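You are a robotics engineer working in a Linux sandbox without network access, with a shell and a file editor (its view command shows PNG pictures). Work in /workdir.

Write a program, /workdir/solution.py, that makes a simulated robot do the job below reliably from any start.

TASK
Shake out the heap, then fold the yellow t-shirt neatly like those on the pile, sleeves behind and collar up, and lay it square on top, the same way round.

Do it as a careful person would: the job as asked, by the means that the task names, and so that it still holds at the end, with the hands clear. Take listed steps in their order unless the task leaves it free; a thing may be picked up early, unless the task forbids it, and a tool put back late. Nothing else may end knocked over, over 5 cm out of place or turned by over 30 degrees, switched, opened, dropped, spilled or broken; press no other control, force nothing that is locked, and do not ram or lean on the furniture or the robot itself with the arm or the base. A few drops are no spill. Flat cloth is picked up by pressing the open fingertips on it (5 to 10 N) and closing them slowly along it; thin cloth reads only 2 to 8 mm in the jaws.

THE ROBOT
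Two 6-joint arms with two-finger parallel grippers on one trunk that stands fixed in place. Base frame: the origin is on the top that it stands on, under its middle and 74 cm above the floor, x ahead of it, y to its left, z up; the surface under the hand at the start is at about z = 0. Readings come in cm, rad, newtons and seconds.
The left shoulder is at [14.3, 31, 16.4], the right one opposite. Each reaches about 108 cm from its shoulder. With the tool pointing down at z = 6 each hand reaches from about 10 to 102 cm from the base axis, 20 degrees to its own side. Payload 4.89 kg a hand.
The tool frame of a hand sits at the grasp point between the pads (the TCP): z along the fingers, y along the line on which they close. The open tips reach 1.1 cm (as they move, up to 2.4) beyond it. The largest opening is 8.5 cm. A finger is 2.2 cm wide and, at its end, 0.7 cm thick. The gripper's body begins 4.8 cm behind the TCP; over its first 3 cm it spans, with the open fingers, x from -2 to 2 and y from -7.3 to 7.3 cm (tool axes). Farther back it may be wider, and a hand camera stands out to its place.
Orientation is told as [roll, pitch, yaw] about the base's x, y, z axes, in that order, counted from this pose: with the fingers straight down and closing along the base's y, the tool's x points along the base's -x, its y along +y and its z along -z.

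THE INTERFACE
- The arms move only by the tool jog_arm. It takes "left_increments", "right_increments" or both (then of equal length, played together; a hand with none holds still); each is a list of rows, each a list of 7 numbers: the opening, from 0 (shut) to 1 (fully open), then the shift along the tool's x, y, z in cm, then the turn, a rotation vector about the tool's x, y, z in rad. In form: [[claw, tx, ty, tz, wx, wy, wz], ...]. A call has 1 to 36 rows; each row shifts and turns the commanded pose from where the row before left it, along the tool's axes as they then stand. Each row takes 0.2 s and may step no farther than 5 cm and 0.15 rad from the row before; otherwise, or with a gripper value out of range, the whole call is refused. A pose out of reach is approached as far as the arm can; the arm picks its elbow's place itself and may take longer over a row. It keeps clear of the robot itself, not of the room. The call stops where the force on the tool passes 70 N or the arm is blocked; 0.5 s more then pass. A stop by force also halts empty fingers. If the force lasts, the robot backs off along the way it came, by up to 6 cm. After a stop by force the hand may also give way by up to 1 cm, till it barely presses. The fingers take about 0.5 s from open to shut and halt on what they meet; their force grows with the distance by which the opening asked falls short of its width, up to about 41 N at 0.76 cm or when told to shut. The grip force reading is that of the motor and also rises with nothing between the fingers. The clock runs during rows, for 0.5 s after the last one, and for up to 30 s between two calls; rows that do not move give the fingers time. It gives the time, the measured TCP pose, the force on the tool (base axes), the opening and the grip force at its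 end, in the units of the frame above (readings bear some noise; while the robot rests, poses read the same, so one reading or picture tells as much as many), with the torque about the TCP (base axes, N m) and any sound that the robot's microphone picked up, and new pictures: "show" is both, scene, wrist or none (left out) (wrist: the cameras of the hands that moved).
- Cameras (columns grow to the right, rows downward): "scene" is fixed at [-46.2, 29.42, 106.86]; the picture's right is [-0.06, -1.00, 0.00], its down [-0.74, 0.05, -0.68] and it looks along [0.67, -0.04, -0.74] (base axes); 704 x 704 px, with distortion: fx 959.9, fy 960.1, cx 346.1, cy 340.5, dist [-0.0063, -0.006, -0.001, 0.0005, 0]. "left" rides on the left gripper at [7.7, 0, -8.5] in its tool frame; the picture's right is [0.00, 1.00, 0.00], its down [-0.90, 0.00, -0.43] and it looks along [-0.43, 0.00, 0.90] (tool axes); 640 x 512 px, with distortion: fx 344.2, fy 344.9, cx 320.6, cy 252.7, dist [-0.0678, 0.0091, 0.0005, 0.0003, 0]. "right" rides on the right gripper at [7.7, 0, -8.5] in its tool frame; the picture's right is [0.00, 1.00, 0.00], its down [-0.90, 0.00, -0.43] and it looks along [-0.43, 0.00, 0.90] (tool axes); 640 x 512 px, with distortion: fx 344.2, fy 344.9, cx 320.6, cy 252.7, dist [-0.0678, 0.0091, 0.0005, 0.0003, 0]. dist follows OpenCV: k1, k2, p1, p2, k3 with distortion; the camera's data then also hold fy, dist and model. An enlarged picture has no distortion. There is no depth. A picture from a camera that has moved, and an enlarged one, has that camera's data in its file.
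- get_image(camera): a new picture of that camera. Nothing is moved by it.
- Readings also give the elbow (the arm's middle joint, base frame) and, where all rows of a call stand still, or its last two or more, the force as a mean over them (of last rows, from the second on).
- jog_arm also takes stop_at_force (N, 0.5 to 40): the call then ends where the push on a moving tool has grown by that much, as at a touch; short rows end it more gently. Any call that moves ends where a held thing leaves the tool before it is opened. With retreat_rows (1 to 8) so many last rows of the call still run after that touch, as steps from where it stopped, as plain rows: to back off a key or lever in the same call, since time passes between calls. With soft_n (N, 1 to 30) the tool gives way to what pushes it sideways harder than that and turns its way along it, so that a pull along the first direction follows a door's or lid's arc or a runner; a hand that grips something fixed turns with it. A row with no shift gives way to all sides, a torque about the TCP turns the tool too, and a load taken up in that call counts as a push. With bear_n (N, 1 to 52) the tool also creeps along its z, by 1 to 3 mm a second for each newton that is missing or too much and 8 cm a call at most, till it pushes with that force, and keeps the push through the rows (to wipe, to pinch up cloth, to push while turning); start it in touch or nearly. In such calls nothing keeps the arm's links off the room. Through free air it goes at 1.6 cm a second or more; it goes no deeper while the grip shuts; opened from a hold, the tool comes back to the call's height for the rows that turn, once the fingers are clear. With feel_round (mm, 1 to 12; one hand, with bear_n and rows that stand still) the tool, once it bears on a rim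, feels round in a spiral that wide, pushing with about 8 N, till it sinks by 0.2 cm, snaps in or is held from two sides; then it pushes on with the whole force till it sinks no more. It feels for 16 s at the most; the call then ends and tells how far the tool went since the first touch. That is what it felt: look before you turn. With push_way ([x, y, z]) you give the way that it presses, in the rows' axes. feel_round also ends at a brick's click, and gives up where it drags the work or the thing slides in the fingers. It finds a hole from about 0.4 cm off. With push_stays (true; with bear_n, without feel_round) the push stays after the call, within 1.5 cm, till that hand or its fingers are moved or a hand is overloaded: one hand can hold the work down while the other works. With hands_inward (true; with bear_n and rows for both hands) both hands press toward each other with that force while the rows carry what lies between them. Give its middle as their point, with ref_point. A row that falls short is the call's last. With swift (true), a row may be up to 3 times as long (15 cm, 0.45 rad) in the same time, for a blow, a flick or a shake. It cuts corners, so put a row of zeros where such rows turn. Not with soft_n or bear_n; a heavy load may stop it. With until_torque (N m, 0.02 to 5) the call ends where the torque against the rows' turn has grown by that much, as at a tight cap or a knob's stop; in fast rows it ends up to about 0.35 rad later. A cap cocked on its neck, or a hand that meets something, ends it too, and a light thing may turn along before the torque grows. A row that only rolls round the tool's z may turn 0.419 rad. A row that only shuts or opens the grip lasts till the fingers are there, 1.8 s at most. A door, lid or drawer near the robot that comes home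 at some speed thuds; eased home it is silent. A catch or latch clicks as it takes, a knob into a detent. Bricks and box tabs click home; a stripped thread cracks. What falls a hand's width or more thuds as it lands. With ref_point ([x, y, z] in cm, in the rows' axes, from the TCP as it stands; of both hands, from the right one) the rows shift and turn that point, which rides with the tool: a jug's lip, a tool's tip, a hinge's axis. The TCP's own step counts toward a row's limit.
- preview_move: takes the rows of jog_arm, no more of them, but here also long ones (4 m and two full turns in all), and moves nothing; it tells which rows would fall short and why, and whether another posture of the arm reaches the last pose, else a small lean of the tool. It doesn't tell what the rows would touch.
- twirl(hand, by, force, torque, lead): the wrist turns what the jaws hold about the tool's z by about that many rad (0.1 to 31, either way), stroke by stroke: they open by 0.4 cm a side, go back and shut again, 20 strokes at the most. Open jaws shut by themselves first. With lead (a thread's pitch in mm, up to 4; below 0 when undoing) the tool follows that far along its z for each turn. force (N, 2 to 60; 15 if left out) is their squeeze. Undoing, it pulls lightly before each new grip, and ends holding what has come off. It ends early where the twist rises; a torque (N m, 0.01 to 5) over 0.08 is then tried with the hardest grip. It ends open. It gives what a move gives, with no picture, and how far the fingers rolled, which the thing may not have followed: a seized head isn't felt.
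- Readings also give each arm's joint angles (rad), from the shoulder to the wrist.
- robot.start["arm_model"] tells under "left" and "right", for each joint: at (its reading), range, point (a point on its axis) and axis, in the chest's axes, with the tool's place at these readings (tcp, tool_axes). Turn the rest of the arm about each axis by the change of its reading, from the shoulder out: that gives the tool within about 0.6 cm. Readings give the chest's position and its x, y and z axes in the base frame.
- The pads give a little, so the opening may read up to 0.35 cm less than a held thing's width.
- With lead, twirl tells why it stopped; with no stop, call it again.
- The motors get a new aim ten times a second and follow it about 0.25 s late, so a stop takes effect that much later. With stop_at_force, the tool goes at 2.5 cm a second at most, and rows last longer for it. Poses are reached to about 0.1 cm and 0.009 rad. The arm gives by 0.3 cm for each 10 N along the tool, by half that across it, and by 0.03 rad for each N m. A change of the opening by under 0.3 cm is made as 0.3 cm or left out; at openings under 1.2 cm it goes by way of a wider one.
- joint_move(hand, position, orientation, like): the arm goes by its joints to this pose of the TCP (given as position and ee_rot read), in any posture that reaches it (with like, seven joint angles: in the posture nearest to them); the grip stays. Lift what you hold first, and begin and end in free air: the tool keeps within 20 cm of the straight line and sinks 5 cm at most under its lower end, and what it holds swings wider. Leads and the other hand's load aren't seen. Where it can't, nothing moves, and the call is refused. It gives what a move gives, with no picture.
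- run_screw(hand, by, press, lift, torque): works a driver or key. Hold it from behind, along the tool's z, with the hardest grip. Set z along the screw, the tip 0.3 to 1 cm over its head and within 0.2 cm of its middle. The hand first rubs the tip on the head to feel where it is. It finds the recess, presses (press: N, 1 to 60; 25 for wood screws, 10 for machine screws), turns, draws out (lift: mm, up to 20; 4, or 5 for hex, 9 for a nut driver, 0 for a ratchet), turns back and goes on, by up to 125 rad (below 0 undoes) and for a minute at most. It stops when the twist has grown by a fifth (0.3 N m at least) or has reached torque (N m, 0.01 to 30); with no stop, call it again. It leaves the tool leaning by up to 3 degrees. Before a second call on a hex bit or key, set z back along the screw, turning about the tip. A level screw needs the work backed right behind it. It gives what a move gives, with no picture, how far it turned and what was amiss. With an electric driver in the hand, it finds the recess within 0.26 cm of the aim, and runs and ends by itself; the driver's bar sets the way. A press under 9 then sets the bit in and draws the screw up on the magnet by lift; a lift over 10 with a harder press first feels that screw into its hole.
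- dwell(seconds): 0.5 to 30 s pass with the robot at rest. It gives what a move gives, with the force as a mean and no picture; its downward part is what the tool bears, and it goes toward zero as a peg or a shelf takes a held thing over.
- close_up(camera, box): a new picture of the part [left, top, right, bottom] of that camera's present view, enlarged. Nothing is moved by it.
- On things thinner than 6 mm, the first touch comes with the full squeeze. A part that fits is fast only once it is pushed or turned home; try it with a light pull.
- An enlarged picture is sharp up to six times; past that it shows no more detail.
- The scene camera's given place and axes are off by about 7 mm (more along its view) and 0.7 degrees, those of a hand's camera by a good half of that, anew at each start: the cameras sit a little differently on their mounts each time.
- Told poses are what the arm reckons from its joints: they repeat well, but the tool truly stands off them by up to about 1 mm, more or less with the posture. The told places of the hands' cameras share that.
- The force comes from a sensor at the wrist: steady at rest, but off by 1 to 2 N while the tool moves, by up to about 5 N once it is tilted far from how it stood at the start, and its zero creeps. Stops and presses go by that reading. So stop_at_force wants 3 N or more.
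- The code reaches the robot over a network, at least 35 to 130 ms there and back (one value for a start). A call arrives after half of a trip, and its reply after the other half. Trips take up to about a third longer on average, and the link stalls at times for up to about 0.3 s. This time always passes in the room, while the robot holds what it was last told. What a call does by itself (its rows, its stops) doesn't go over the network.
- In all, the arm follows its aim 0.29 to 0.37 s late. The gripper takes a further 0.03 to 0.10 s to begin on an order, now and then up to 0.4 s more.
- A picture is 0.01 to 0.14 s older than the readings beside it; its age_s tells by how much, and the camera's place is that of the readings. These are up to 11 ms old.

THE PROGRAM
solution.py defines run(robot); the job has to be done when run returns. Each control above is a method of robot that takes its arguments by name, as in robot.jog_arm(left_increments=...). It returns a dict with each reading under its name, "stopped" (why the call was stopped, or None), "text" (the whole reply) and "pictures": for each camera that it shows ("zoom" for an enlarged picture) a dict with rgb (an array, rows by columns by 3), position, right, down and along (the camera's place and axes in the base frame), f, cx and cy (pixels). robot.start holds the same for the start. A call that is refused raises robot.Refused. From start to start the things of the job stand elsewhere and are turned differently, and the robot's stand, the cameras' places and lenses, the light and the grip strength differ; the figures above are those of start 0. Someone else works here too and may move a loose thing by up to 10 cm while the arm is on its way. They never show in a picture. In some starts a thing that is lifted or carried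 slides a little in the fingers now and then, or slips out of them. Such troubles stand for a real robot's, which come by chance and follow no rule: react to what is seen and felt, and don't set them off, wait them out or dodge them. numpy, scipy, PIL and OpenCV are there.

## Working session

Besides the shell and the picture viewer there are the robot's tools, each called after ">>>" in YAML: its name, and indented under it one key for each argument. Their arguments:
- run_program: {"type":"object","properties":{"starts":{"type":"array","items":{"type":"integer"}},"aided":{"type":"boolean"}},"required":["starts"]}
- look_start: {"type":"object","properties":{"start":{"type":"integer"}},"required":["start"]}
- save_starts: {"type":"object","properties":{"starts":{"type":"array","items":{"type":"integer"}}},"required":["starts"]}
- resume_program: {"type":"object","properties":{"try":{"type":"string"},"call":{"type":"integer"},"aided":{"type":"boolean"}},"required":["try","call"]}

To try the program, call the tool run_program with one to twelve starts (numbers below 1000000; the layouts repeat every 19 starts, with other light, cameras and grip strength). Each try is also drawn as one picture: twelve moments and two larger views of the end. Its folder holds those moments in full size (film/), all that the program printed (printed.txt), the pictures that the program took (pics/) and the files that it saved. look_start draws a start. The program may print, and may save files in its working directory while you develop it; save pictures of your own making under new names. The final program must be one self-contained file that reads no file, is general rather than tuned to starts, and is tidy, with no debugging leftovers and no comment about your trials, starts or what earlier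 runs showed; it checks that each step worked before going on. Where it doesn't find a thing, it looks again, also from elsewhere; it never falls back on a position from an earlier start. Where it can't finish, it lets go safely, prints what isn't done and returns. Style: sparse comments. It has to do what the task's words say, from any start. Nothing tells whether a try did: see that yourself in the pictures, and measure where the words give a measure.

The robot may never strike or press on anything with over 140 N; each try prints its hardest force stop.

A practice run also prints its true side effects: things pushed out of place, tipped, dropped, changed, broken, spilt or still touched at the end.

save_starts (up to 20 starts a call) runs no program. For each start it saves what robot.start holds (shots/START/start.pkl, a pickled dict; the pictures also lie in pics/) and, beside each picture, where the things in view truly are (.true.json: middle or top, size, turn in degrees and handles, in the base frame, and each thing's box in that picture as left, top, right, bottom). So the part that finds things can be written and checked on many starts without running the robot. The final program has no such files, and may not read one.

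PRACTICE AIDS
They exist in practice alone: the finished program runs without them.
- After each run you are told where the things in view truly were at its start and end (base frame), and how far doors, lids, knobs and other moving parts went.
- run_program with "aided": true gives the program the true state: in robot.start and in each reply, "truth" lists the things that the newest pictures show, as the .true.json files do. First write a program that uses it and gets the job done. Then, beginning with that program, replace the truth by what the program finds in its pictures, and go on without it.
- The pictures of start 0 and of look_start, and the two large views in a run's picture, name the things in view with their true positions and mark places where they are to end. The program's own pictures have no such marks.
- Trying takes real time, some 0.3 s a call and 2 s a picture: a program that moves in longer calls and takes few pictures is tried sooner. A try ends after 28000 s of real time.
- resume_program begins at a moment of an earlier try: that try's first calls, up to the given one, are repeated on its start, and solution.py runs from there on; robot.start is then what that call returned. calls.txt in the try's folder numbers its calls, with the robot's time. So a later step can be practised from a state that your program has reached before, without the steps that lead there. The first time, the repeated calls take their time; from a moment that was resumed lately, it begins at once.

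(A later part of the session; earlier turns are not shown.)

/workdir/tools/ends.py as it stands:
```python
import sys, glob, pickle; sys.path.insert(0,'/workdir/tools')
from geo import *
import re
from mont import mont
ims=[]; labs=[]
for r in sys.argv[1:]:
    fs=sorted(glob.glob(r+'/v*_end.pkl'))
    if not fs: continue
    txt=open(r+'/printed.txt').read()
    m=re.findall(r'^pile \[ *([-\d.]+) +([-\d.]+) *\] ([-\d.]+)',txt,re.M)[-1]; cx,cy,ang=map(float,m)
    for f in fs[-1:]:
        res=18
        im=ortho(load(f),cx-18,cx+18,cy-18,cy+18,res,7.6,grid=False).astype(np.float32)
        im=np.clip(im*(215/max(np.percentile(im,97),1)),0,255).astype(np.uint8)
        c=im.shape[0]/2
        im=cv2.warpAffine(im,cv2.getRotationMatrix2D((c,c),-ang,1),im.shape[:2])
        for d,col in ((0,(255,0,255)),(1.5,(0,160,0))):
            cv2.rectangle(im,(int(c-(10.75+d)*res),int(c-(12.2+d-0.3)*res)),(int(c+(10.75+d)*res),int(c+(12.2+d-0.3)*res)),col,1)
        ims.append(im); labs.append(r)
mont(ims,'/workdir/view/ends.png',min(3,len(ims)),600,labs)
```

```bash
cd /workdir && sed -n 1,420p src/c_job.py
```

```text
# ---------------------------------------------------------------- the job

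SIDE = {"left": 1, "right": -1}
PARK = {"left": (vec(32, 32, 58), tool(-20, 5), 0.5), "right": (vec(38, -22, 38), tool(10, -5), 0.5)}


class Grip:
    """A pinch from above: where, with which tool axes, how it sweeps inward while it shuts, and how high the cloth and its support are."""

    def __init__(self, centre, axes, inward, sweep=0.0, height=0.7, floor=0.0):
        self.centre, self.axes, self.inward, self.sweep, self.height, self.floor = centre, axes, inward, sweep, height, floor

    def over(self):
        return at(self.centre, self.height + 1) - 11 * self.axes[:, 2], self.axes, 0.5

    def down(self, opening=4.2):
        rise = self.height + 0.2 + 1.1 * abs(self.axes[2, 0]) + opening / 2 * abs(self.axes[2, 1])
        return at(self.centre, rise) - tip_reach(opening) * self.axes[:, 2], self.axes, opening / FULL_OPENING

    def way(self):
        low = tips(at(self.centre, self.floor + 0.3), self.axes, 0.5)
        return [self.over(), blend(self.over(), low, 0.6), low]


def closing_along(way, slack=(0, -20, 20), leans=(0, -15, 15, -30, 30, -42, 42)):
    """Cost and axes of tools that close about along a level direction."""
    yaws = [(abs(off), wrap(heading(way) + off + flip)) for off in slack for flip in (-90, 90)]
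    return [(off / 30 + abs(lean) / 25 + abs(yaw) / 300, tool(yaw, lean)) for off, yaw in yaws for lean in leans]


class Job:
    def __init__(self, robot):
        self.hands = Hands(robot)
        self.lane, self.laid = 19.0, np.zeros((2, 2))

    # ------------------------------------------------------------ looking

    def view(self, hand, z=0.6):
        return Plan(self.hands.picture(hand), z, self.hands.walls)

    def withdraw(self):
        H = self.hands
        if any(H.claw[h] < 0.25 for h in HANDS):
            H.play({h: [(*H.pose(h)[:2], max(0.35, H.claw[h]))] for h in HANDS})
        low = [h for h in HANDS if H.position(h)[2] < 11]
        if low:
            H.play(H.trace({h: [(H.position(h) - 4 * H.axes(h)[:, 2] + 2 * UP,), (H.position(h) - 7 * H.axes(h)[:, 2] + 5 * UP,)] for h in low}))

    def look(self, z=0.6):
        """The shirt from above, with both hands out of the way."""
        H = self.hands
        self.withdraw()
        shirt = None
        for hand, x, y, lean in (("left", 42, self.lane - 1, -14), ("left", 40, 34, -20), ("right", 42, -14, -20), ("left", 42, 12, -30)):
            H.travel({hand: (vec(x, y, 50), tool(0, lean), 1.0), OTHER[hand]: PARK[OTHER[hand]]})
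            shirt = self.view(hand, z).cloth() or shirt
            if shirt and shirt.whole:
                break
        if not shirt:
            raise Trouble("the yellow shirt is not to be seen")
        keep(H, shirt, "look")  #dbg
        if H.pile and self.pile_moved(shirt.plan):
            self.find_pile()
        return shirt

    def pile_moved(self, plan):
        pile = self.hands.pile
        top = plan.coloured()
        return top and np.mean(pile.outside(np.c_[plan.raised(top.points, pile.shape.plan.z), np.zeros(len(top.points))]) > 2) > 0.05

    def aim(self, hands, target, height, offsets=((0, 0), (6, 0), (6, 6), (11, 0), (11, 8))):
        """Puts a hand's camera about above a place, with the fingers out of the picture's middle; tells which hand."""
        H, found = self.hands, []
        for hand in hands:
            options = []
            for offset in offsets:
                for yaw in (0, 30, -30, 60, -60, 90, -90):
                    for lean in (-12, -24):
                        R = tool(yaw, lean)
                        p = at(target + offset, height) - R @ vec(7.7, 0, -8.5)
                        options.append((np.linalg.norm(offset) / 4 + abs(yaw) / 90 + abs(lean + 12) / 30, [(p, R, 1.0)]))
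            ways, room = H.choose({hand: options}, 3)
            found.append((room, hand, ways[hand][0]))
            if room > 2:
                break
        _, hand, pose = max(found, key=lambda f: f[0])
        H.travel({hand: pose})
        return hand

    def pile_top(self, near):
        """The top shirt of the pile, seen from right above."""
        H = self.hands
        z = H.pile.shape.plan.z if H.pile else 6.0
        for _ in range(3):
            self.aim(["right"], near, 44 + z)
            top = self.view("right", z).coloured()
            if not top:
                return None
            near = top.middle
            if top.whole and np.linalg.norm(near - top.plan.eye[:2]) < 15:
                break
        return top

    def find_pile(self, near=None):
        H = self.hands
        near = H.pile.frame.origin if H.pile else near
        for place in ([] if near is None else [near]) + [vec(24, -22), vec(36, -34), vec(36, -4)]:
            top = self.pile_top(place)
            if top:
                break
        else:
            raise Trouble("the pile is not to be seen")
        if not H.pile:
            H.travel({"right": (H.position("right") + vec(6, 17, 0), H.axes("right"), 1.0)})
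            aside = self.view("right", top.plan.z).coloured()
            if not aside or np.linalg.norm(aside.middle - top.middle) > 5:
                raise Trouble("the pile is not to be seen from two sides")
            top = Plan(top.plan.picture, height_of(top, aside), H.walls).coloured() or top
        H.pile = Pile(top)
        keep(H, top, "pile")  #dbg
        print("pile", H.pile.frame.origin.round(1), round(heading(H.pile.frame.axis), 1), np.round([H.pile.length, H.pile.width, H.pile.top], 1))  #dbg
        self.lane = float(np.clip(self.pile_edge(19, 31) + 26, 18.5, max(18.5, min(24, H.walls[1] - 35.5))))

    def pile_edge(self, near, far):
        """How far to the left the pile reaches between two values of x."""
        outline = self.hands.pile.shape.outline
        return outline[(outline[:, 0] > near) & (outline[:, 0] < far), 1].max(initial=-30)

    def survey(self):
        H = self.hands
        H.travel({"left": (vec(42, 20, 54), tool(0, -12), 1.0), "right": PARK["right"]})
        picture = H.picture("left")
        H.walls = Plan(picture, 0, H.walls).walls()
        print("walls", H.walls.round(1))  #dbg
        plan = Plan(picture, 5, H.walls)
        heap, pile = plan.cloth(), plan.coloured()
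        self.find_pile(pile and pile.middle)
        return heap or self.look(5)

    # ------------------------------------------------------------ gripping

    def plan(self, options, enough=2.0, others=()):
        """Of each hand's (cost, way, grip) options the best, as ways and grips; where that is tight, other sets are tried."""
        best = None
        for choices in chain([options], others):
            ways, room = self.hands.choose(choices, enough)
            if not best or room > best[0] + 0.3:
                best = room, ways, {h: next(o[2] for o in choices[h] if o[1] is ways[h]) for h in choices}
            if room > 0.3:
                break
        if best[0] < -0.3:
            raise Trouble("the arms cannot reach there")
        return best[1:]

    def pinch(self, grips, opening=4.2, force=8):
        """Presses the open fingertips on the cloth and shuts them slowly; a miss is tried again farther in."""
        H = self.hands
        H.travel({h: grip.over() for h, grip in grips.items()})
        for _ in range(3):
            H.go({h: [grip.down(opening)] for h, grip in grips.items()}, 3.5)
            shut = np.r_[np.zeros(4), np.linspace(0, 1, 7)[1:], 1, 1]
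            rows = {h: [(H.position(h) + 0.06 * (i % 2) * H.axes(h)[:, 0] + at(grip.inward, 0) * grip.sweep * lead, H.axes(h), (1 - k) * opening / FULL_OPENING)
                        for i, (k, lead) in enumerate(zip(shut, np.r_[shut[1:], 1]))] for h, grip in grips.items()}
            if not H.play(rows, bear_n=force):
                H.play({h: [H.pose(h)[:2] + (0,)] for h in grips})
            note(H, "pinched")  #dbg
            grips = {h: Grip(g.centre + 0.6 * g.inward, g.axes, g.inward, 0.6 * g.sweep, g.height) for h, g in grips.items() if H.width(h) < 0.15}
            if not grips:
                return
            H.go({h: [(H.position(h) - 2 * H.axes(h)[:, 2], None, 0.5)] for h in grips})
            opening += 0.4
        raise Trouble("the fingers did not catch the cloth")

    def carry(self, ways, step=3.5):
        """Goes along the ways from where the hands are shut in them, and pauses where they open."""
        shut = [i for i, pose in enumerate(next(iter(ways.values()))) if pose[2] == 0]
        first, last = shut[0], shut[-1] + 1
        self.hands.go({h: way[first:last] for h, way in ways.items()}, step)
        note(self.hands, "carried")  #dbg
        self.hands.go({h: [way[last], (None,), *way[last + 1:]] for h, way in ways.items()}, 3)

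    def shake(self, hands, depth):
        H = self.hands
        H.play({h: [(H.position(h) - depth * k * UP, H.axes(h), 0) for k in (1, 0, 1, 0, 0)] for h in hands}, swift=True)

    def take_heap(self, heap):
        """Takes the heap by its top, or presses on it and pinches if it is low; tells with which hand."""
        H = self.hands
        for _ in range(4):
            middle = heap.middle
            hand = "right" if middle[1] < 28 else "left"
            tools = [(lean / 25 + abs(yaw - 20) / 60, tipped(tool(yaw), middle - vec(6, 42 * SIDE[hand]), lean))
                     for yaw, lean in product((20, 50, -10, -40), (0, 12, 24, 36))]
            floor = H.pile.top * (H.pile.outside(at(middle, 0)) < 2)
            H.travel({OTHER[hand]: PARK[OTHER[hand]]})
            way = self.plan({hand: [(cost, [(at(middle, floor + 9.5) - k * R[:, 2], R, 0.7) for k in (9, 0)], None) for cost, R in tools]})[0][hand]
            H.travel({hand: (way[0][0] + 8 * UP, way[0][1], 1.0)})
            seen = self.view(hand, 5).cloth()
            keep(H, seen, "heap")  #dbg
            if seen and np.linalg.norm(seen.middle - middle) < 5:
                H.go({hand: way})
                H.play({hand: [(*H.pose(hand)[:2], 0)]})
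                note(H, "top")  #dbg
                if not H.holds(hand):
                    grips = [(cost, Grip(middle, R, vec(0, 0), height=floor + 4, floor=floor)) for cost, R in tools]
                    self.pinch(self.plan({hand: [(cost, grip.way(), grip) for cost, grip in grips]})[1], force=6)
                return hand
            heap = self.look(5)
        raise Trouble("the heap does not stay where it was seen")

    def corner_options(self, hand, shirt, corner, extra=0.0):
        inward = shirt.inward(corner, 5)
        tools = closing_along(perp(inward), (0, -25, 25, -50, 50, 75, -75), (0, -20, 20, -35, 35))
        grips = [(cost + extra, Grip(corner + 2.5 * inward, R, inward, height=1.0)) for cost, R in tools]
        return [(cost, grip.way() + [(vec(45, 20 * SIDE[hand], 35), *self.hoist(hand)[0][1:])], grip) for cost, grip in grips]

    def take_corner(self, hand, shirt, merit):
        """Pinches a corner of the outline that has a high merit and is within reach; tells where."""
        merit = merit + 1.5 * np.minimum(shirt.sharpness(10), 1.3)
        peaks = np.flatnonzero(merit == ndimage.maximum_filter1d(merit, 33, mode="wrap"))
        options = [o for i in peaks[np.argsort(-merit[peaks])][:3]
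                   for o in self.corner_options(hand, shirt, shirt.outline[i], 1.5 * (merit.max() - merit[i]))]
        grips = self.plan({hand: options})[1]
        self.pinch(grips, 4.5)
        return grips[hand].centre

    def take_pair(self, shirt):
        """Pinches two corners far apart, but not the two that the shirt was last laid by; tells whether there were such."""
        pairs = [np.array(pair) for pair in permutations(shirt.corners(), 2) if pair[0][1] > pair[1][1] + 10]
        spans = [np.linalg.norm(pair[0] - pair[1]) * (np.linalg.norm(pair - self.laid, axis=1).max() > 8) for pair in pairs]
        wide = [pairs[i] for i in np.argsort(spans)[::-1][:4] if spans[i] > max(42, max(spans) - 5)]
        print("    pairs", [(p.round(1).tolist(), np.linalg.norm(p[0] - p[1]).round(1)) for p in wide])  #dbg
        options = ({h: self.corner_options(h, shirt, corner) for h, corner in zip(HANDS, pair)} for pair in wide)
        try:
            grips = self.plan(next(options), others=options)[1]
        except (Trouble, StopIteration):
            return False
        self.pinch(grips, 4.5)
        return True

    # ------------------------------------------------------------ shaking out

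    @staticmethod
    def hoist(hand):
        return [(vec(45, 5, 35), tool(-30 * SIDE[hand], 10), 0), (vec(47, 3, 66), tool(-50 * SIDE[hand], 45), 0)]

    def pass_on(self, holder, taker, short=False):
        """Hangs the shirt up, shakes it and lays it in a line; the taker pinches the far end. Tells the line's length."""
        H, s, free = self.hands, SIDE[taker], OTHER[holder]
        ways = {holder: [(None,), H.backed(holder, 14)] + self.hoist(holder)}
        if H.claw[free] == 0:
            ways[free] = [(H.position(free) - 6 * H.axes(free)[:, 2], None, 0.6), blend(H.pose(free), PARK[free], 0.7), PARK[free]]
        H.go(ways)
        self.shake([holder], 12)
        high, low = tool(-55 * SIDE[holder], 45), tool(-20 * SIDE[holder])
        if s < 0:
            way = [(vec(49, -11, 55), high), (vec(47, 37, 3.5), low)]
        elif short:
            way = [(vec(45, 18, 50), high), (vec(45, 14, 36), turned(high, low, 0.3)), (vec(51, -16, 3.5), low)]
        else:
            way = [(vec(44, 24, 55), high), (vec(52, -24, 3.5), low)]
        H.go({holder: way})
        note(H, "laid")  #dbg
        held = H.position(holder)[:2]
        if holder == taker:
            self.withdraw()
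        H.travel({taker: (vec(50, 6 + 14 * s, 42), tool(0, -15), 1.0)})
        shirt = self.view(taker, 1.0).cloth()
        if not shirt:
            raise Trouble("the yellow shirt is not where it was laid")
        keep(H, shirt, "line")  #dbg
        reach = np.linalg.norm(shirt.outline - held, axis=1)
        end = self.take_corner(taker, shirt, reach - 0.12 * shirt.outline[:, 0])
        print("    length", np.linalg.norm(end - held).round(1))  #dbg
        return np.linalg.norm(end - held)

    def lay_across(self):
        """Lifts the shirt by the two corners held, draws it taut, shakes it and lays it out towards the far side."""
        H = self.hands
        span = min(np.linalg.norm(H.position("left") - H.position("right")), 52)
        left = float(np.clip(self.pile_edge(15, 34) + 43, 37, max(37, H.walls[1] - 17)))
        H.go({h: [H.backed(h, 10), (vec(44, left - 3 - span * (s < 0), 50), tool(-50 * s, 10), 0)] for h, s in SIDE.items()})
        H.play(H.trace({"right": [(vec(44, left - 58, 50),)]}, 1), stop_at_force=4)
        note(H, "taut")  #dbg
        span = H.position("left")[1] - H.position("right")[1] - 1
        self.shake(HANDS, 10)
        options = {}
        for h, s in SIDE.items():
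            y, end = left - span * (s < 0), H.walls[0] - 10.5
            options[h] = []
            for (first, x), yaw, last in product(((-25, 25), (-25, 28), (-10, 31)), (30, 10), (25, 10)):
                near = tipped(tool(-30 * s), (1, 0), first)
                way = [(vec(x, y - 3, 37), near, 0), (vec(x + 2, y - 3, 30), near, 0), (vec(end, y, 3.5), tipped(tool(-yaw * s), (1, 0), last), 0)]
                way.insert(2, blend(way[1], way[2], 0.7))
                options[h].append(((x - 25) / 2 + abs(yaw - 30) / 40 + abs(last - 25) / 30, way, None))
        H.go(self.plan(options, 1.5)[0])
        note(H, "across")  #dbg
        self.laid = np.array([H.position(h)[:2] for h in HANDS])

    def shake_out(self, hand):
        """From the corner that this hand holds to the lowest one, till the two lie far apart; then out onto the table."""
        for _ in range(3):
            if self.pass_on(hand, OTHER[hand]) > 39:
                break
            hand = OTHER[hand]
        self.lay_across()

    def lay_by_shoulders(self, shirt, ends, half):
        """Lifts the shirt by its shoulders, shakes it and draws it down with the collar near; tells whether they were in reach."""
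        H = self.hands

        def pose(s, x, z, lean=0, claw=0):
            return tips(vec(x, self.lane + s * (half - 0.5), z), tipped(tool(-90 * s, 0.4 * z * (s < 0)), (1, 0), lean), claw)

        options = {}
        for h, s in SIDE.items():
            inward = shirt.inward(ends[s], 3)
            options[h] = []
            for off, lean in product((0, -20, 20, -40, 40), (0, 15, -15, 30, -30)):
                grip = Grip(ends[s] + 0.9 * inward, tool(heading(inward) - 90 * s + off, lean), inward)
                options[h].append((abs(off) / 20 + abs(lean) / 25, grip.way() + [pose(s, 38, 48)], grip))
        try:
            grips = self.plan(options)[1]
        except Trouble:
            return False
        self.pinch(grips, force=7)
        length = HEM[0] + 2.4 - 0.58 * half
        far = min(H.walls[0] - 8, length + 14.5)
        H.go({h: [H.backed(h, 10), pose(s, 38, length + 8)] for h, s in SIDE.items()})
        self.shake(HANDS, 8)
        self.carry({h: [pose(s, far, length + 5, 25), pose(s, far, length + 1.5, 25), pose(s, 36, 21, -10), pose(s, 22, 5, -36), pose(s, 17.5, 1.8, -45),
                        pose(s, 17.5, 1.8, -45, 0.3), pose(s, 17.5, 4, -47, 0.3), pose(s, 24, 11, -40, 0.3)] for h, s in SIDE.items()}, 4.8)
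        return True

    def lay_by_hem(self, corners):
        """Lifts the shirt by its hem, shakes it and draws it out from the robot, so that collar and sleeves trail flat."""
        H = self.hands
        hem = Frame(corners[-1], -perp(corners[1] - corners[-1]))
        inset = max(2.0, (max(corners[1][0], corners[-1][0]) - H.walls[0] + 6.5) / hem.axis[0])

        def pose(s, x, z, lean, half=14.2, claw=0):
            return tips(vec(x, self.lane + s * half, z), tipped(tool(0, lean), (0, 1), 0.5 * z * (s < 0)), claw)

        options = {}
        for h, s in SIDE.items():
            centre = corners[s] - inset * hem.axis - 0.7 * s * hem.side
            grips = [(abs(off) / 20 + lean / 30, Grip(centre, tool(heading(hem.axis) + off, lean), -s * hem.side, 2.1))
                     for off, lean in product((0, 15, -15), (0, 15, 21, 27, 34))]
            options[h] = [(cost, grip.way(), grip) for cost, grip in grips]
        self.pinch(self.plan(options)[1])
        length, end = HEM[0] - inset, H.walls[0] - 3.5 - inset
        H.go({h: [H.backed(h, 10), pose(s, 36, length + 8, -10)] for h, s in SIDE.items()})
        self.shake(HANDS, 8)
        # The opened fingers brush outward, which lays the gripped corners flat.
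        self.carry({h: [pose(s, 17.5, length + 6, -28), pose(s, 18, length + 1.5, -28), pose(s, 36, 25, 0), pose(s, end - 3, 5, 28), pose(s, end, 1.5, 32),
                        pose(s, end, 1.5, 32, claw=0.3), pose(s, end, 1.5, 32, 18.5, 0.3), pose(s, end - 5, 9, 32, 18.5, 0.3)] for h, s in SIDE.items()}, 4.8)

    def spread(self, shirt, anew):
        """Works on the shirt till it lies flat on its front with the collar near; gives its shape and frame."""
        H, last = self.hands, []
        for turn in range(14):
            neck = shirt.area > 600 and find_neck(shirt)
            face_up = shoulders = None
            if neck:
                frame, side = neck
                a, b = frame.local(shirt.blots).T
                face_up = np.sum((a > 4) & (a < 22) & (np.abs(b) < 9)) > 8 * Plan.SCALE ** 2
                flat = not face_up and (last[-1:] == ["shoulders"] if turn else not anew) and lies_flat(shirt, frame)
                if flat and abs(heading(flat.axis)) < 7 and abs(flat.origin[1] - self.lane) < 4:
                    return shirt, flat
                shoulders = last[-1:] != ["shoulders"] and find_shoulders(shirt, frame, side)
            hem = last[-2:] != ["hem", "hem"] and find_hem(shirt)
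            if H.now["time_s"] > 215: raise Trouble("enough")  #dbg
            last.append(None)
            if face_up:
                # Which hand holds which sleeve decides the face that comes to lie up.
                side = side or -1
                hand = "left" if side < 0 else "right"
                self.take_corner(hand, shirt, -np.linalg.norm(shirt.outline - frame.place(mirrored(CUFF, side)), axis=1))
                self.shake_out(hand)
            elif shoulders and self.lay_by_shoulders(shirt, *shoulders):
                last[-1] = "shoulders"
            elif hem:
                self.lay_by_hem(hem)
                last[-1] = "hem"
            elif self.take_pair(shirt):
                self.lay_across()
            elif shirt.area < 340 or H.pile.outside(at(shirt.middle, 0)) < 2:
                self.pass_on(self.take_heap(shirt), "left", short=True)
                self.shake_out("left")
            else:
                self.take_corner("left", shirt, np.linalg.norm(shirt.outline - shirt.middle, axis=1) + 0.2 * shirt.outline[:, 1])
                self.shake_out("left")
            shirt = self.look()
        raise Trouble("the shirt would not lie flat")

    # ------------------------------------------------------------ folding

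    @staticmethod
    def turning(frame, s, line, edges, sleeve):
        """Options for taking the shirt's side at one of the (cost, place) edges and turning it over the line b = s * line."""
        out, options = s * frame.side, []
        tools = [(cost, R, 2.1) for cost, R in closing_along(out, (0, -20, 20, -40, 40), (0, -15, 15, -30, 30) if sleeve else (0, 15, 21, 27))]
        if sleeve:
            tools += [(cost + 3, R, 0.0) for cost, R in closing_along(frame.axis, (0,), (0, -20, 20))]
        low = (2.3 if sleeve else 1.6) + 0.8 * (s > 0)
        for (cost, R, sweep), (extra, edge) in product(tools, edges):
            grip = Grip(edge - (1.0 if sweep else 2.2) * out, R, -out, sweep, 1.2 if sleeve else 0.7)
            r = (grip.centre - frame.origin) @ out - sweep - line
            crease = grip.centre - (sweep + r) * out
            r = max(r, 3.5)
            arc = [(r * u, 1.2 + r * z) for u, z in ((0.87, 0.42), (0.5, 0.8), (0, 1), (-0.38, 0.87), (-0.77, 0.5))]
            arc += [(-r - 0.3, low + 0.5), (-r, low)]
            for share in (1, 0.5, 0):
                way = [tips(at(crease + u * out, z), tipped(R, out, share * roll)) for (u, z), roll in zip(arc, (-5, 0, 8, 16, 24, 32, 35))]
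                # The opened fingers brush on, which lays the gripped edge flat.
                way += [tips(at(crease - (r + u) * out, low + z), way[-1][1], 0.3) for u, z in ((0, 0), (3, 0.5), (4, 8))]
                options.append((cost + (1 - share) * (1 if sleeve else 3) + extra, grip.way() + way, grip))
```

```bash
cd /workdir && sed -n 420,900p src/c_job.py; cat src/x0.py; cat src/x3.py
```

```text
                options.append((cost + (1 - share) * (1 if sleeve else 3) + extra, grip.way() + way, grip))
        return options

    def fold_side(self, shirt, frame, s, line):
        """Turns one side with its sleeve over."""
        H = self.hands
        a, b = frame.local(shirt.outline).T
        b = s * b
        end = min(np.median(a[(a > 35) & (np.abs(b) < line)]) - 2.5, (H.walls[0] - 7.5 - frame.place((0, s * HEM[1]))[0]) / frame.axis[0])
        spots = [np.argmax(np.where(np.abs(a - station) < 1, b, -99)) for station in (10, 12.5, 15, 17.5)]
        cuff = [(0.3 * abs(a[i] - 12.5) + 0.3 * (b.max() - b[i]), shirt.outline[i]) for i in spots]
        sleeve = self.turning(frame, s, line, cuff, True)
        hem = self.turning(frame, s, line, [(0, frame.place((end, s * b[np.abs(a - end) < 1].max())))], False)
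        ways, grips = self.plan({"left": sleeve, "right": hem}, 1.3, [{"left": hem, "right": sleeve}, {"left": sleeve}])
        for h in ways: print("   ", h, grips[h].centre.round(1), euler(grips[h].axes), euler(ways[h][-1][1]))  #dbg
        self.pinch(grips)
        self.carry(ways)

    def fold_sides(self, shirt, frame):
        line = self.hands.pile.width / 2 - 1.35
        for s in (-1, 1):
            outline = frame.local(shirt.outline[::4])
            fixed = outline[(np.abs(outline[:, 1]) < 6) & (outline[:, 0] < 5) | (s * outline[:, 1] < -7) & (outline[:, 0] < 43)]
            self.fold_side(shirt, frame, s, line)
            shirt = self.look(1.3)
            frame = shirt.fit(frame, fixed)
            edge = s * flanks(shirt, frame, np.arange(6, 45))[s > 0]
            print("    side", s, "edge", edge[::3].round(1), "max", edge.max().round(1), "hem", frame.local(shirt.outline)[:, 0].max().round(1), frame.origin.round(1), round(heading(frame.axis), 1))  #dbg
            if edge.min() < line - 3.5 or edge.max() > line + 2.5:
                raise Trouble("a side did not fold over neatly")
        return shirt, frame

    def fold_up(self, shirt, frame):
        """Carries the hem over towards the collar."""
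        H = self.hands
        a, b = frame.local(shirt.points).T
        hem = min(np.percentile(a[np.abs(b - 6 * s) < 2], 99) for s in (1, -1))
        station = min(hem - 1.7, (H.walls[0] - 6.3 - frame.origin[0]) / frame.axis[0])
        edges = flanks(shirt, frame, [station])
        options = {}
        for h, s in SIDE.items():
            centre = frame.place((station, edges[s > 0][0] - 1.2 * s))
            grips = [(abs(off) / 20 + lean / 30 + roll / 12, Grip(centre, tipped(tool(heading(frame.axis) + off, lean), -s * frame.side, roll), -s * frame.side, 0.5, 1.6))
                     for off, lean, roll in product((0, 15, -15), (20, 27, 34), (0, 8, 14))]
            options[h] = [(cost, grip.way(), grip) for cost, grip in grips]
        grips = self.plan(options)[1]
        # The stiff layers take up some length in the fold and in a bend ahead of the fingers.
        travel = 2 * (station - H.pile.length - 4.5)
        held = {h: frame.local(grip.centre + grip.sweep * grip.inward) for h, grip in grips.items()}
        half = (held["left"][1] - held["right"][1]) / 2
        for h, s in SIDE.items():
            end = vec(held[h][0] - travel, s * half + b[(a > 5) & (a < 20)].mean())
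            options[h] = []
            for off, lean, roll in product((0, 15, -15), (15, 0, -15, -30), (0, 10, 18)):
                Q = tipped(tool(heading(frame.axis) + off, lean), -s * frame.side, roll)
                way = [tips(at(frame.place(held[h] + (end - held[h]) * (1 - np.cos(np.pi * u)) / 2), 1.5 + 3 * u + 0.3 * travel * np.sin(np.pi * u)),
                            turned(grips[h].axes, Q, u)) for u in np.linspace(0, 1, 7)[1:]]
                way += [tips(at(frame.place(end + (k, 0)), z), Q, 0.3) for k, z in ((0, 4.5), (0, 10), (4, 14))]
                options[h].append((abs(off) / 20 + (15 - lean) / 30 + roll / 30, way, None))
        ways = self.plan(options, 1.5)[0]
        self.pinch(grips, force=10)
        self.carry(ways)
        packet = self.look(2.0)
        a, b = frame.local(packet.points).T
        print("    packet a", np.percentile(a, [0, 99.5]).round(1), "b", np.percentile(b, [1, 99]).round(1), "nose", [np.percentile(a[np.abs(b - 7 * s) < 1.5], 99).round(1) for s in (1, -1)], "hem", hem.round(1), "station", round(station, 1))  #dbg
        if abs(np.ptp(a) - H.pile.length + 1) > 4.5 or np.ptp(b) > H.pile.width + 2.5:
            raise Trouble("the hem did not fold up neatly")
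        return packet

    # ------------------------------------------------------------ stacking

    def stack(self, packet, frame, half=7.2):
        """Lifts the packet by its fold and drapes it backwards over the pile, which turns its front up."""
        H = self.hands
        self.find_pile()
        pile = H.pile
        a, b = frame.local(packet.points).T
        middle = np.percentile(b, [2, 98]).mean()
        fold = {s: np.percentile(a[np.abs(b - middle - s * half) < 1.5], 99) for s in (1, -1)}
        grips = {h: Grip(frame.place((fold[s] - 1, middle + s * half)), tipped(tool(heading(frame.axis) - 90 * s, 12), -frame.axis, 8), -frame.axis, 1.5, 2.5) for h, s in SIDE.items()}
        front, rear = pile.length / 2, 2.1 - pile.length / 2
        steps = ((front + 6, 24, 0), (front + 3.5, 20.5, 0.2), (front - 4.5, 17.5, 0.5), (-1.5, 12, 0.85), (rear + 3, 7, 1), (rear, 3.2, 1))
        options = {}
        for h, s in SIDE.items():
            b = s * half + 0.7 * middle
            upright, options[h] = tool(heading(pile.frame.axis) - 90 * s, 12), []
            for twist, (lean, way) in product((0, -20, 20), [(0, 0), *product((18, 35, 50), range(-180, 180, 20))]):
                R = tipped(tool(heading(pile.frame.axis) - 90 * s + twist), direction(way), lean)
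                poses = [tips(at(pile.frame.place((a, b)), pile.top + z), turned(upright, R, u)) for a, z, u in steps]
                poses += [tips(at(pile.frame.place((rear + a, b)), pile.top + z), R, 0.3) for a, z in ((0, 3.2), (-1, 7.5), (1.5, 14))]
                options[h].append((abs(twist) / 25 + lean / 30, poses, None))
        ways = self.plan(options)[0]
        print("    place", [euler(ways[h][-1][1]) for h in HANDS])  #dbg
        self.pinch(grips, 4.6, 9)
        H.go({h: [tips(at(g.centre - k * frame.axis, z), g.axes) for k, z in ((3, 10), (6, 20), (3, pile.top + 24))] for h, g in grips.items()}, 3.5)
        H.go({h: ways[h][:2] for h in HANDS}, 3.5)
        H.picture("left"); tell(H)  #dbg
        self.carry({h: ways[h][2:] for h in HANDS}, 3)
        H.go({h: [(H.position(h) + vec(7, 7, 14), None, 1.0)] for h in HANDS})

    def check_stack(self):
        H, pile = self.hands, self.hands.pile
        H.travel({"left": PARK["left"]})
        pile.top += 3.5
        shirt = self.view(self.aim(["right"], pile.frame.origin, pile.top + 42), pile.top - 2).cloth()
        if not shirt:
            raise Trouble("the shirt is not on the pile")
        keep(H, shirt, "end")  #dbg
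        seen = np.percentile(pile.frame.local(shirt.outline), [1, 99], axis=0)
        off = seen - np.outer((-0.5, 0.5), (pile.length, pile.width))
        print("    edges off (rear, right / front, left)", off.round(1).tolist(), "fill", round(shirt.area / np.prod(seen[1] - seen[0]), 2))  #dbg
        if np.abs(off).max() > 2.5:
            raise Trouble("the shirt does not lie square on the pile")

    # ------------------------------------------------------------ the whole job

    def let_go(self):
        """Lowers what is held to the table before the hands open."""
        H = self.hands
        high = [h for h in HANDS if H.holds(h) and H.position(h)[2] > 12]
        try:
            if high:
                H.go({h: [(vec(46, H.position(h)[1], H.position(h)[2]),), (vec(48, H.position(h)[1], 8),)] for h in high})
        except Trouble:
            pass
        self.withdraw()

    def attempt(self, keep_hold, anew):
        H = self.hands
        holders = [h for h in HANDS if H.holds(h)]
        if holders and keep_hold:
            self.shake_out(holders[0])
        else:
            self.let_go()
        shirt, frame = self.fold_sides(*self.spread(self.look() if H.pile else self.survey(), anew))
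        self.stack(self.fold_up(shirt, frame), frame)
        self.check_stack()


def run(robot):
    job, reasons = Job(robot), [None, ""]
    for _ in range(8):
        try:
            job.attempt("slipped" in reasons[-1], reasons[-1] == reasons[-2])
            print("The yellow shirt lies folded on the pile.")
            return
        except (Trouble, robot.Refused) as trouble:
            reasons.append(str(trouble))
            print("Trying again:", trouble)
            note(job.hands, "trouble")  #dbg
            if job.hands.now["time_s"] > 130: break  #dbg
    print("Not done: the shirt is not folded on the pile, because", reasons[-1])
    job.let_go()


def setup(robot, folder, pile_file="v01_pile.pkl", z=5.7):
    job = Job(robot); H = job.hands
    pic = pickle.load(open(f"/workdir/runs/{folder}/{pile_file}", "rb"))
    H.walls = pic["walls"]
    H.pile = Pile(Plan(pic, z, H.walls).coloured())
    job.lane = float(np.clip(job.pile_edge(21, 29) + 29.5, 18.5, max(18.5, min(26, H.walls[1] - 35.5))))
    for h in HANDS:
        if H.width(h) < 1.0: H.claw[h] = 0
    print("lane", job.lane, "pile", H.pile.frame.origin)
    return job, H

def snap(H, cam, tag, box=None):
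    COUNT[0] += 1
    p = H.picture(cam, box); name = f"v{COUNT[0]:02d}_{tag}"
    cv2.imwrite(name + ".png", p["rgb"][..., ::-1]); pickle.dump(p, open(name + ".pkl", "wb"))

def flipflop(job, shirt, ends, half, lateral, there=True):
    H = job.hands
    def pose(s, x, z, lean=0, claw=0):
        R = tool(25 * s * -1) if lateral else tool(-90 * s)
        return tips(vec(x, job.lane + s * (half - (2.2 if lateral else 0.5)), z), tipped(tipped(R, (0, 1), 0.4 * z * (s < 0)), (1, 0), lean), claw)
    options = {}
    for h, s in SIDE.items():
        inward = shirt.inward(ends[s], 3)
        options[h] = []
        for off, lean in product((0, -20, 20) if lateral else (0, -20, 20, -40, 40), (-35, -42, -25, -12, 0) if lateral else (0, 15, -15, 30, -30)):
            grip = Grip(ends[s] + (1.6 if lateral else 0.9) * inward, tool(heading(inward) - (0 if lateral else 90 * s) + off, lean), inward)
            options[h].append((abs(off) / 20 + abs(lean + 30 * lateral) / 25, grip.way() + [pose(s, 40, 50)], grip))
    grips = job.plan(options)[1]
    for h in HANDS: print(h, grips[h].centre.round(1), euler(grips[h].axes))
    job.pinch(grips, force=7)
    L = HEM[0] - 0.58 * (half - NECK[1]) - (1.4 if lateral else 0.8)
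    W = H.walls[0]
    H.go({h: [H.backed(h, 10), pose(s, 36, L + 8, -5)] for h, s in SIDE.items()})
    job.shake(HANDS, 8)
    if there:
        H.go({h: [pose(s, 17, L + 5, -25), pose(s, 17.5, L + 1, -25), pose(s, 36, 22, 0), pose(s, W - 10, 4.5, 25), pose(s, W - 7, 2, 30)] for h, s in SIDE.items()})
        snap(H, "scene", "out")
        H.go({h: [pose(s, W - 11, 12, 20), pose(s, W - 14, L + 6, 10)] for h, s in SIDE.items()})
        snap(H, "scene", "hang")
    H.go({h: [pose(s, W - 8, L + 5, 25), pose(s, W - 8, L + 1.5, 25), pose(s, 36, 21, -10), pose(s, 22, 5, -35), pose(s, 17.5, 1.8, -42)] for h, s in SIDE.items()})
    note(H, "flat")
    snap(H, "scene", "held")
    H.go({h: [pose(s, 17.5, 1.8, -42, 0.3), (None,), pose(s, 15.5, 1.8 + 2 * lateral, -48, 0.3), pose(s, 19, 10, -40, 0.3)] for h, s in SIDE.items()}, 3)


def run(robot):
    job, H = setup(robot, "022_start33" if robot.start["left_position"][1] < 19 else "022_start19")
    for lateral in (False, True):
        shirt = job.look()
        neck = find_neck(shirt)
        if not neck: print("no neck"); return
        lies_flat(shirt, neck[0])
        found = find_shoulders(shirt, *neck)
        print("shoulders", found)
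        flipflop(job, shirt, *found, lateral)
    shirt = job.look()
    neck = find_neck(shirt)
    if neck: lies_flat(shirt, neck[0])
```

```bash
cd /workdir && cp -r src /tmp/src_025 && python tools/ends.py runs/025_* 2>&1 | tail -15; cat tools/ed.py; cat tools/lg.sh; cat tools/dry.py; ls runs | tail -30
```

```text
class Ed:
    def __init__(s,p): s.p='/workdir/src/'+p; s.t=open(s.p).read()
    def rep(s,a,b):
        assert s.t.count(a)==1,(a,s.t.count(a)); s.t=s.t.replace(a,b); return s
    def between(s,a,b,new):
        assert s.t.count(a)==1,(a,s.t.count(a))
        i=s.t.index(a); j=s.t.index(b,i) if b else len(s.t); s.t=s.t[:i]+new+s.t[j:]; return s
    def save(s): open(s.p,'w').write(s.t)
#!/bin/bash
for d in "$@"; do echo "== $d"; grep -v "choose\|truth\|^left_\|^right_\|^left $\|^right\|^rig\|^left$\|  v[0-9][0-9]_pile\|_heap" runs/$d/printed.txt | sed 's/np.float64//g; s/array//g; s/ F\[/F[/g; s/, /,/g' | cut -c1-${W:-150}; done
"""dry.py starts... : runs solution.py on a kinematic stand-in with an idealised shirt."""
import sys,os,pickle,json,glob,time,io,contextlib,traceback; sys.path.insert(0,'/workdir/tools')
from fake import *
S=module(); os.makedirs('/tmp/fk',exist_ok=True); os.chdir('/tmp/fk'); S.keep=lambda *a:None; S.note=lambda *a:None
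WALL={**{k:55.5 for k in (7,9,10,11,12,13,14,17,18)},**{k:65.3 for k in (1,3,4,5,6,8,15,16)},0:75,2:75}
GUESS={5:((26,-28),-15),7:((15,-21.4),-7),9:((20,-28),-25)}
def layout(s):
    T={t['name']:t for f in glob.glob(f'/workdir/shots/{s}/pics/*.true.json') for t in json.load(open(f))['things']}
    b=T.get('folded blue t-shirt'); c,d=(b['centre'][:2],b['yaw']+90) if b else GUESS[s]
    return np.array(T['yellow t-shirt']['centre'][:2]),S.Frame(c,S.direction(d))
Y=(160,120,25); BW=float(os.environ.get('BW',20))
half=np.array([S.NAPE,(1.2,3),S.NECK,S.SHOULDER,S.CUFF,S.CUFF_END,S.ARMPIT,S.HEM-(2,0)]); full=np.vstack([half,half[::-1]*(1,-1)])
def one(s):
    heap,PF=layout(s); st=dict(cloth=[heap+9*S.direction(a) for a in range(0,360,20)],z=5,n=0)
    def draw(F):
        w=WALL[s]; out=[([(63.7,-90),(64.3,-90),(64.3,90),(63.7,90)],0,(100,90,80)),([(0,w-.3),(70,w-.3),(70,w+.3),(0,w+.3)],0,(100,90,80))]
        out.append((PF.place([(-12.2,-10.75),(10,-10.75),(12.2,-5.5),(11,0),(12.2,5.5),(10,10.75),(-12.2,10.75)]),6.2,(50,75,130)))
        out.append((PF.place([(11.5,0)+r*S.direction(a) for r,A in ((6,range(100,261,10)),(6.6,range(260,99,-10))) for a in A]),6.2,(40,60,104)))
        return out+[(st['cloth'],st['z'],Y)]
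    F=Fake(S,s,draw); J=S.Job
    class T(J):
        def shake(self,hands,d):
            J.shake(self,hands,d)
            if len(hands)==1: st['pending']=hands[0]
        def view(self,hand,z=0.6):
            h=st.pop('pending',None)
            if h:
                E=self.hands.position(h)[:2] if self.hands.claw[h]==0 else np.array([51,-16.]); st['n']+=1
                w=S.unit(np.array([2,-48.]) if E[1]>10 else np.array([-7,48.])); G=S.Frame(E,w)
                st['cloth']=G.place([(0,2),(10,9),(26,11),(27,0),(26,-11),(10,-9),(0,-2)] if st['n']==1 else [(0,1),(35,10),(50,-2),(35,-10),(0,-1)] if st['n']==2 else [(0,1),(25,10),(40,5),(53,7),(51,-8),(30,-10),(0,-1)]); st['z']=1
            return J.view(self,hand,z)
        def lay_across(self):
            J.lay_across(self); L,R=[(self.hands.position(h)+2.4*self.hands.axes(h)[:,2])[:2] for h in S.HANDS]
            G=S.Frame(L+(0,2),S.direction(S.heading(R-L)-S.heading(S.mirrored(S.HEM,-1)-S.CUFF))).moved(*-S.CUFF)
            st['cloth']=G.place(np.vstack([half[:5],[S.mirrored(S.HEM,-1)],half[6::-1]*(1,-1)]))
        def lay_by_shoulders(self,*a):
            r=J.lay_by_shoulders(self,*a); st['G']=S.Frame((11.5,self.lane),S.direction(0)); ab=st['ab']=S.along(np.vstack([full,full[:1]]),.3); ab[ab[:,0]>44.9,0]=47; ab[:,1]=np.clip(ab[:,1],-BW,BW); st['cloth']=st['G'].place(ab); return r
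        def lay_by_hem(self,*a):
            J.lay_by_hem(self,*a); st['G']=S.Frame((14.5,self.lane),S.direction(0)); ab=st['ab']=S.along(np.vstack([full,full[:1]]),.3); ab[ab[:,0]>44.9,0]=46.5; ab[:,1]=np.clip(ab[:,1],-BW,BW); st['cloth']=st['G'].place(ab)
        def fold_side(self,sh,fr,s_,line):
            J.fold_side(self,sh,fr,s_,line); ab=st['ab']=S.along(st['ab'],.3); ab[:,1]=s_*np.minimum(s_*ab[:,1],9.5); st['cloth']=st['G'].place(ab)
        def look(self,z=.6):
            if z==2: st['ab'][:,0]=np.minimum(st['ab'][:,0],22.5); st['cloth']=st['G'].place(st['ab']); st['z']=2
            return J.look(self,z)
        def check_stack(self,*a):
            st['cloth']=PF.place([(-12,-10.5),(12,-10.5),(12,10.5),(-12,10.5)]); st['z']=8; return J.check_stack(self,*a)
    for name in 'survey take_heap pass_on lay_across lay_by_shoulders lay_by_hem fold_side fold_up stack check_stack'.split():
        def wrapd(f,name=name):
            def g(self,*a,**k): print(f'@{F.st["time_s"]:.0f} {name}'); return f(self,*a,**k)
            return g
        setattr(T,name,wrapd(getattr(T,name)))
    S.Job=T; t=time.time()
    try: S.run(F)
    except Exception: traceback.print_exc(file=sys.stdout)
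    finally: S.Job=J
    print('lane',round(st['G'].origin[1],1) if 'G' in st else None,'time',round(F.st['time_s']),'cpu',round(time.time()-t))
quiet='-q' in sys.argv
for s in [int(a) for a in sys.argv[1:] if a!='-q']:
    print('=====',s); buf=io.StringIO()
    with contextlib.redirect_stdout(buf): one(s)
    at=''
    for l in buf.getvalue().splitlines():
        if not quiet: print(l); continue
        if l.startswith('@'): at=l; continue
        if 'choose' in l and float(l.split()[2])>0.9 and float(l.split()[4])<6: continue
        if l.startswith('    ') and 'choose' not in l and 'File' not in l: continue
        print(at,l)
019_start11
019_start14
019_start17
019_start2
019_start3
019_start7
020_start7
021_start7
022_start19
022_start22
022_start24
022_start28
022_start31
022_start33
022_start35
022_start37
023_start33
024_start19
025_start38
025_start39
025_start40
025_start41
025_start42
025_start43
025_start44
025_start45
025_start46
025_start48
025_start51
025_start55
```

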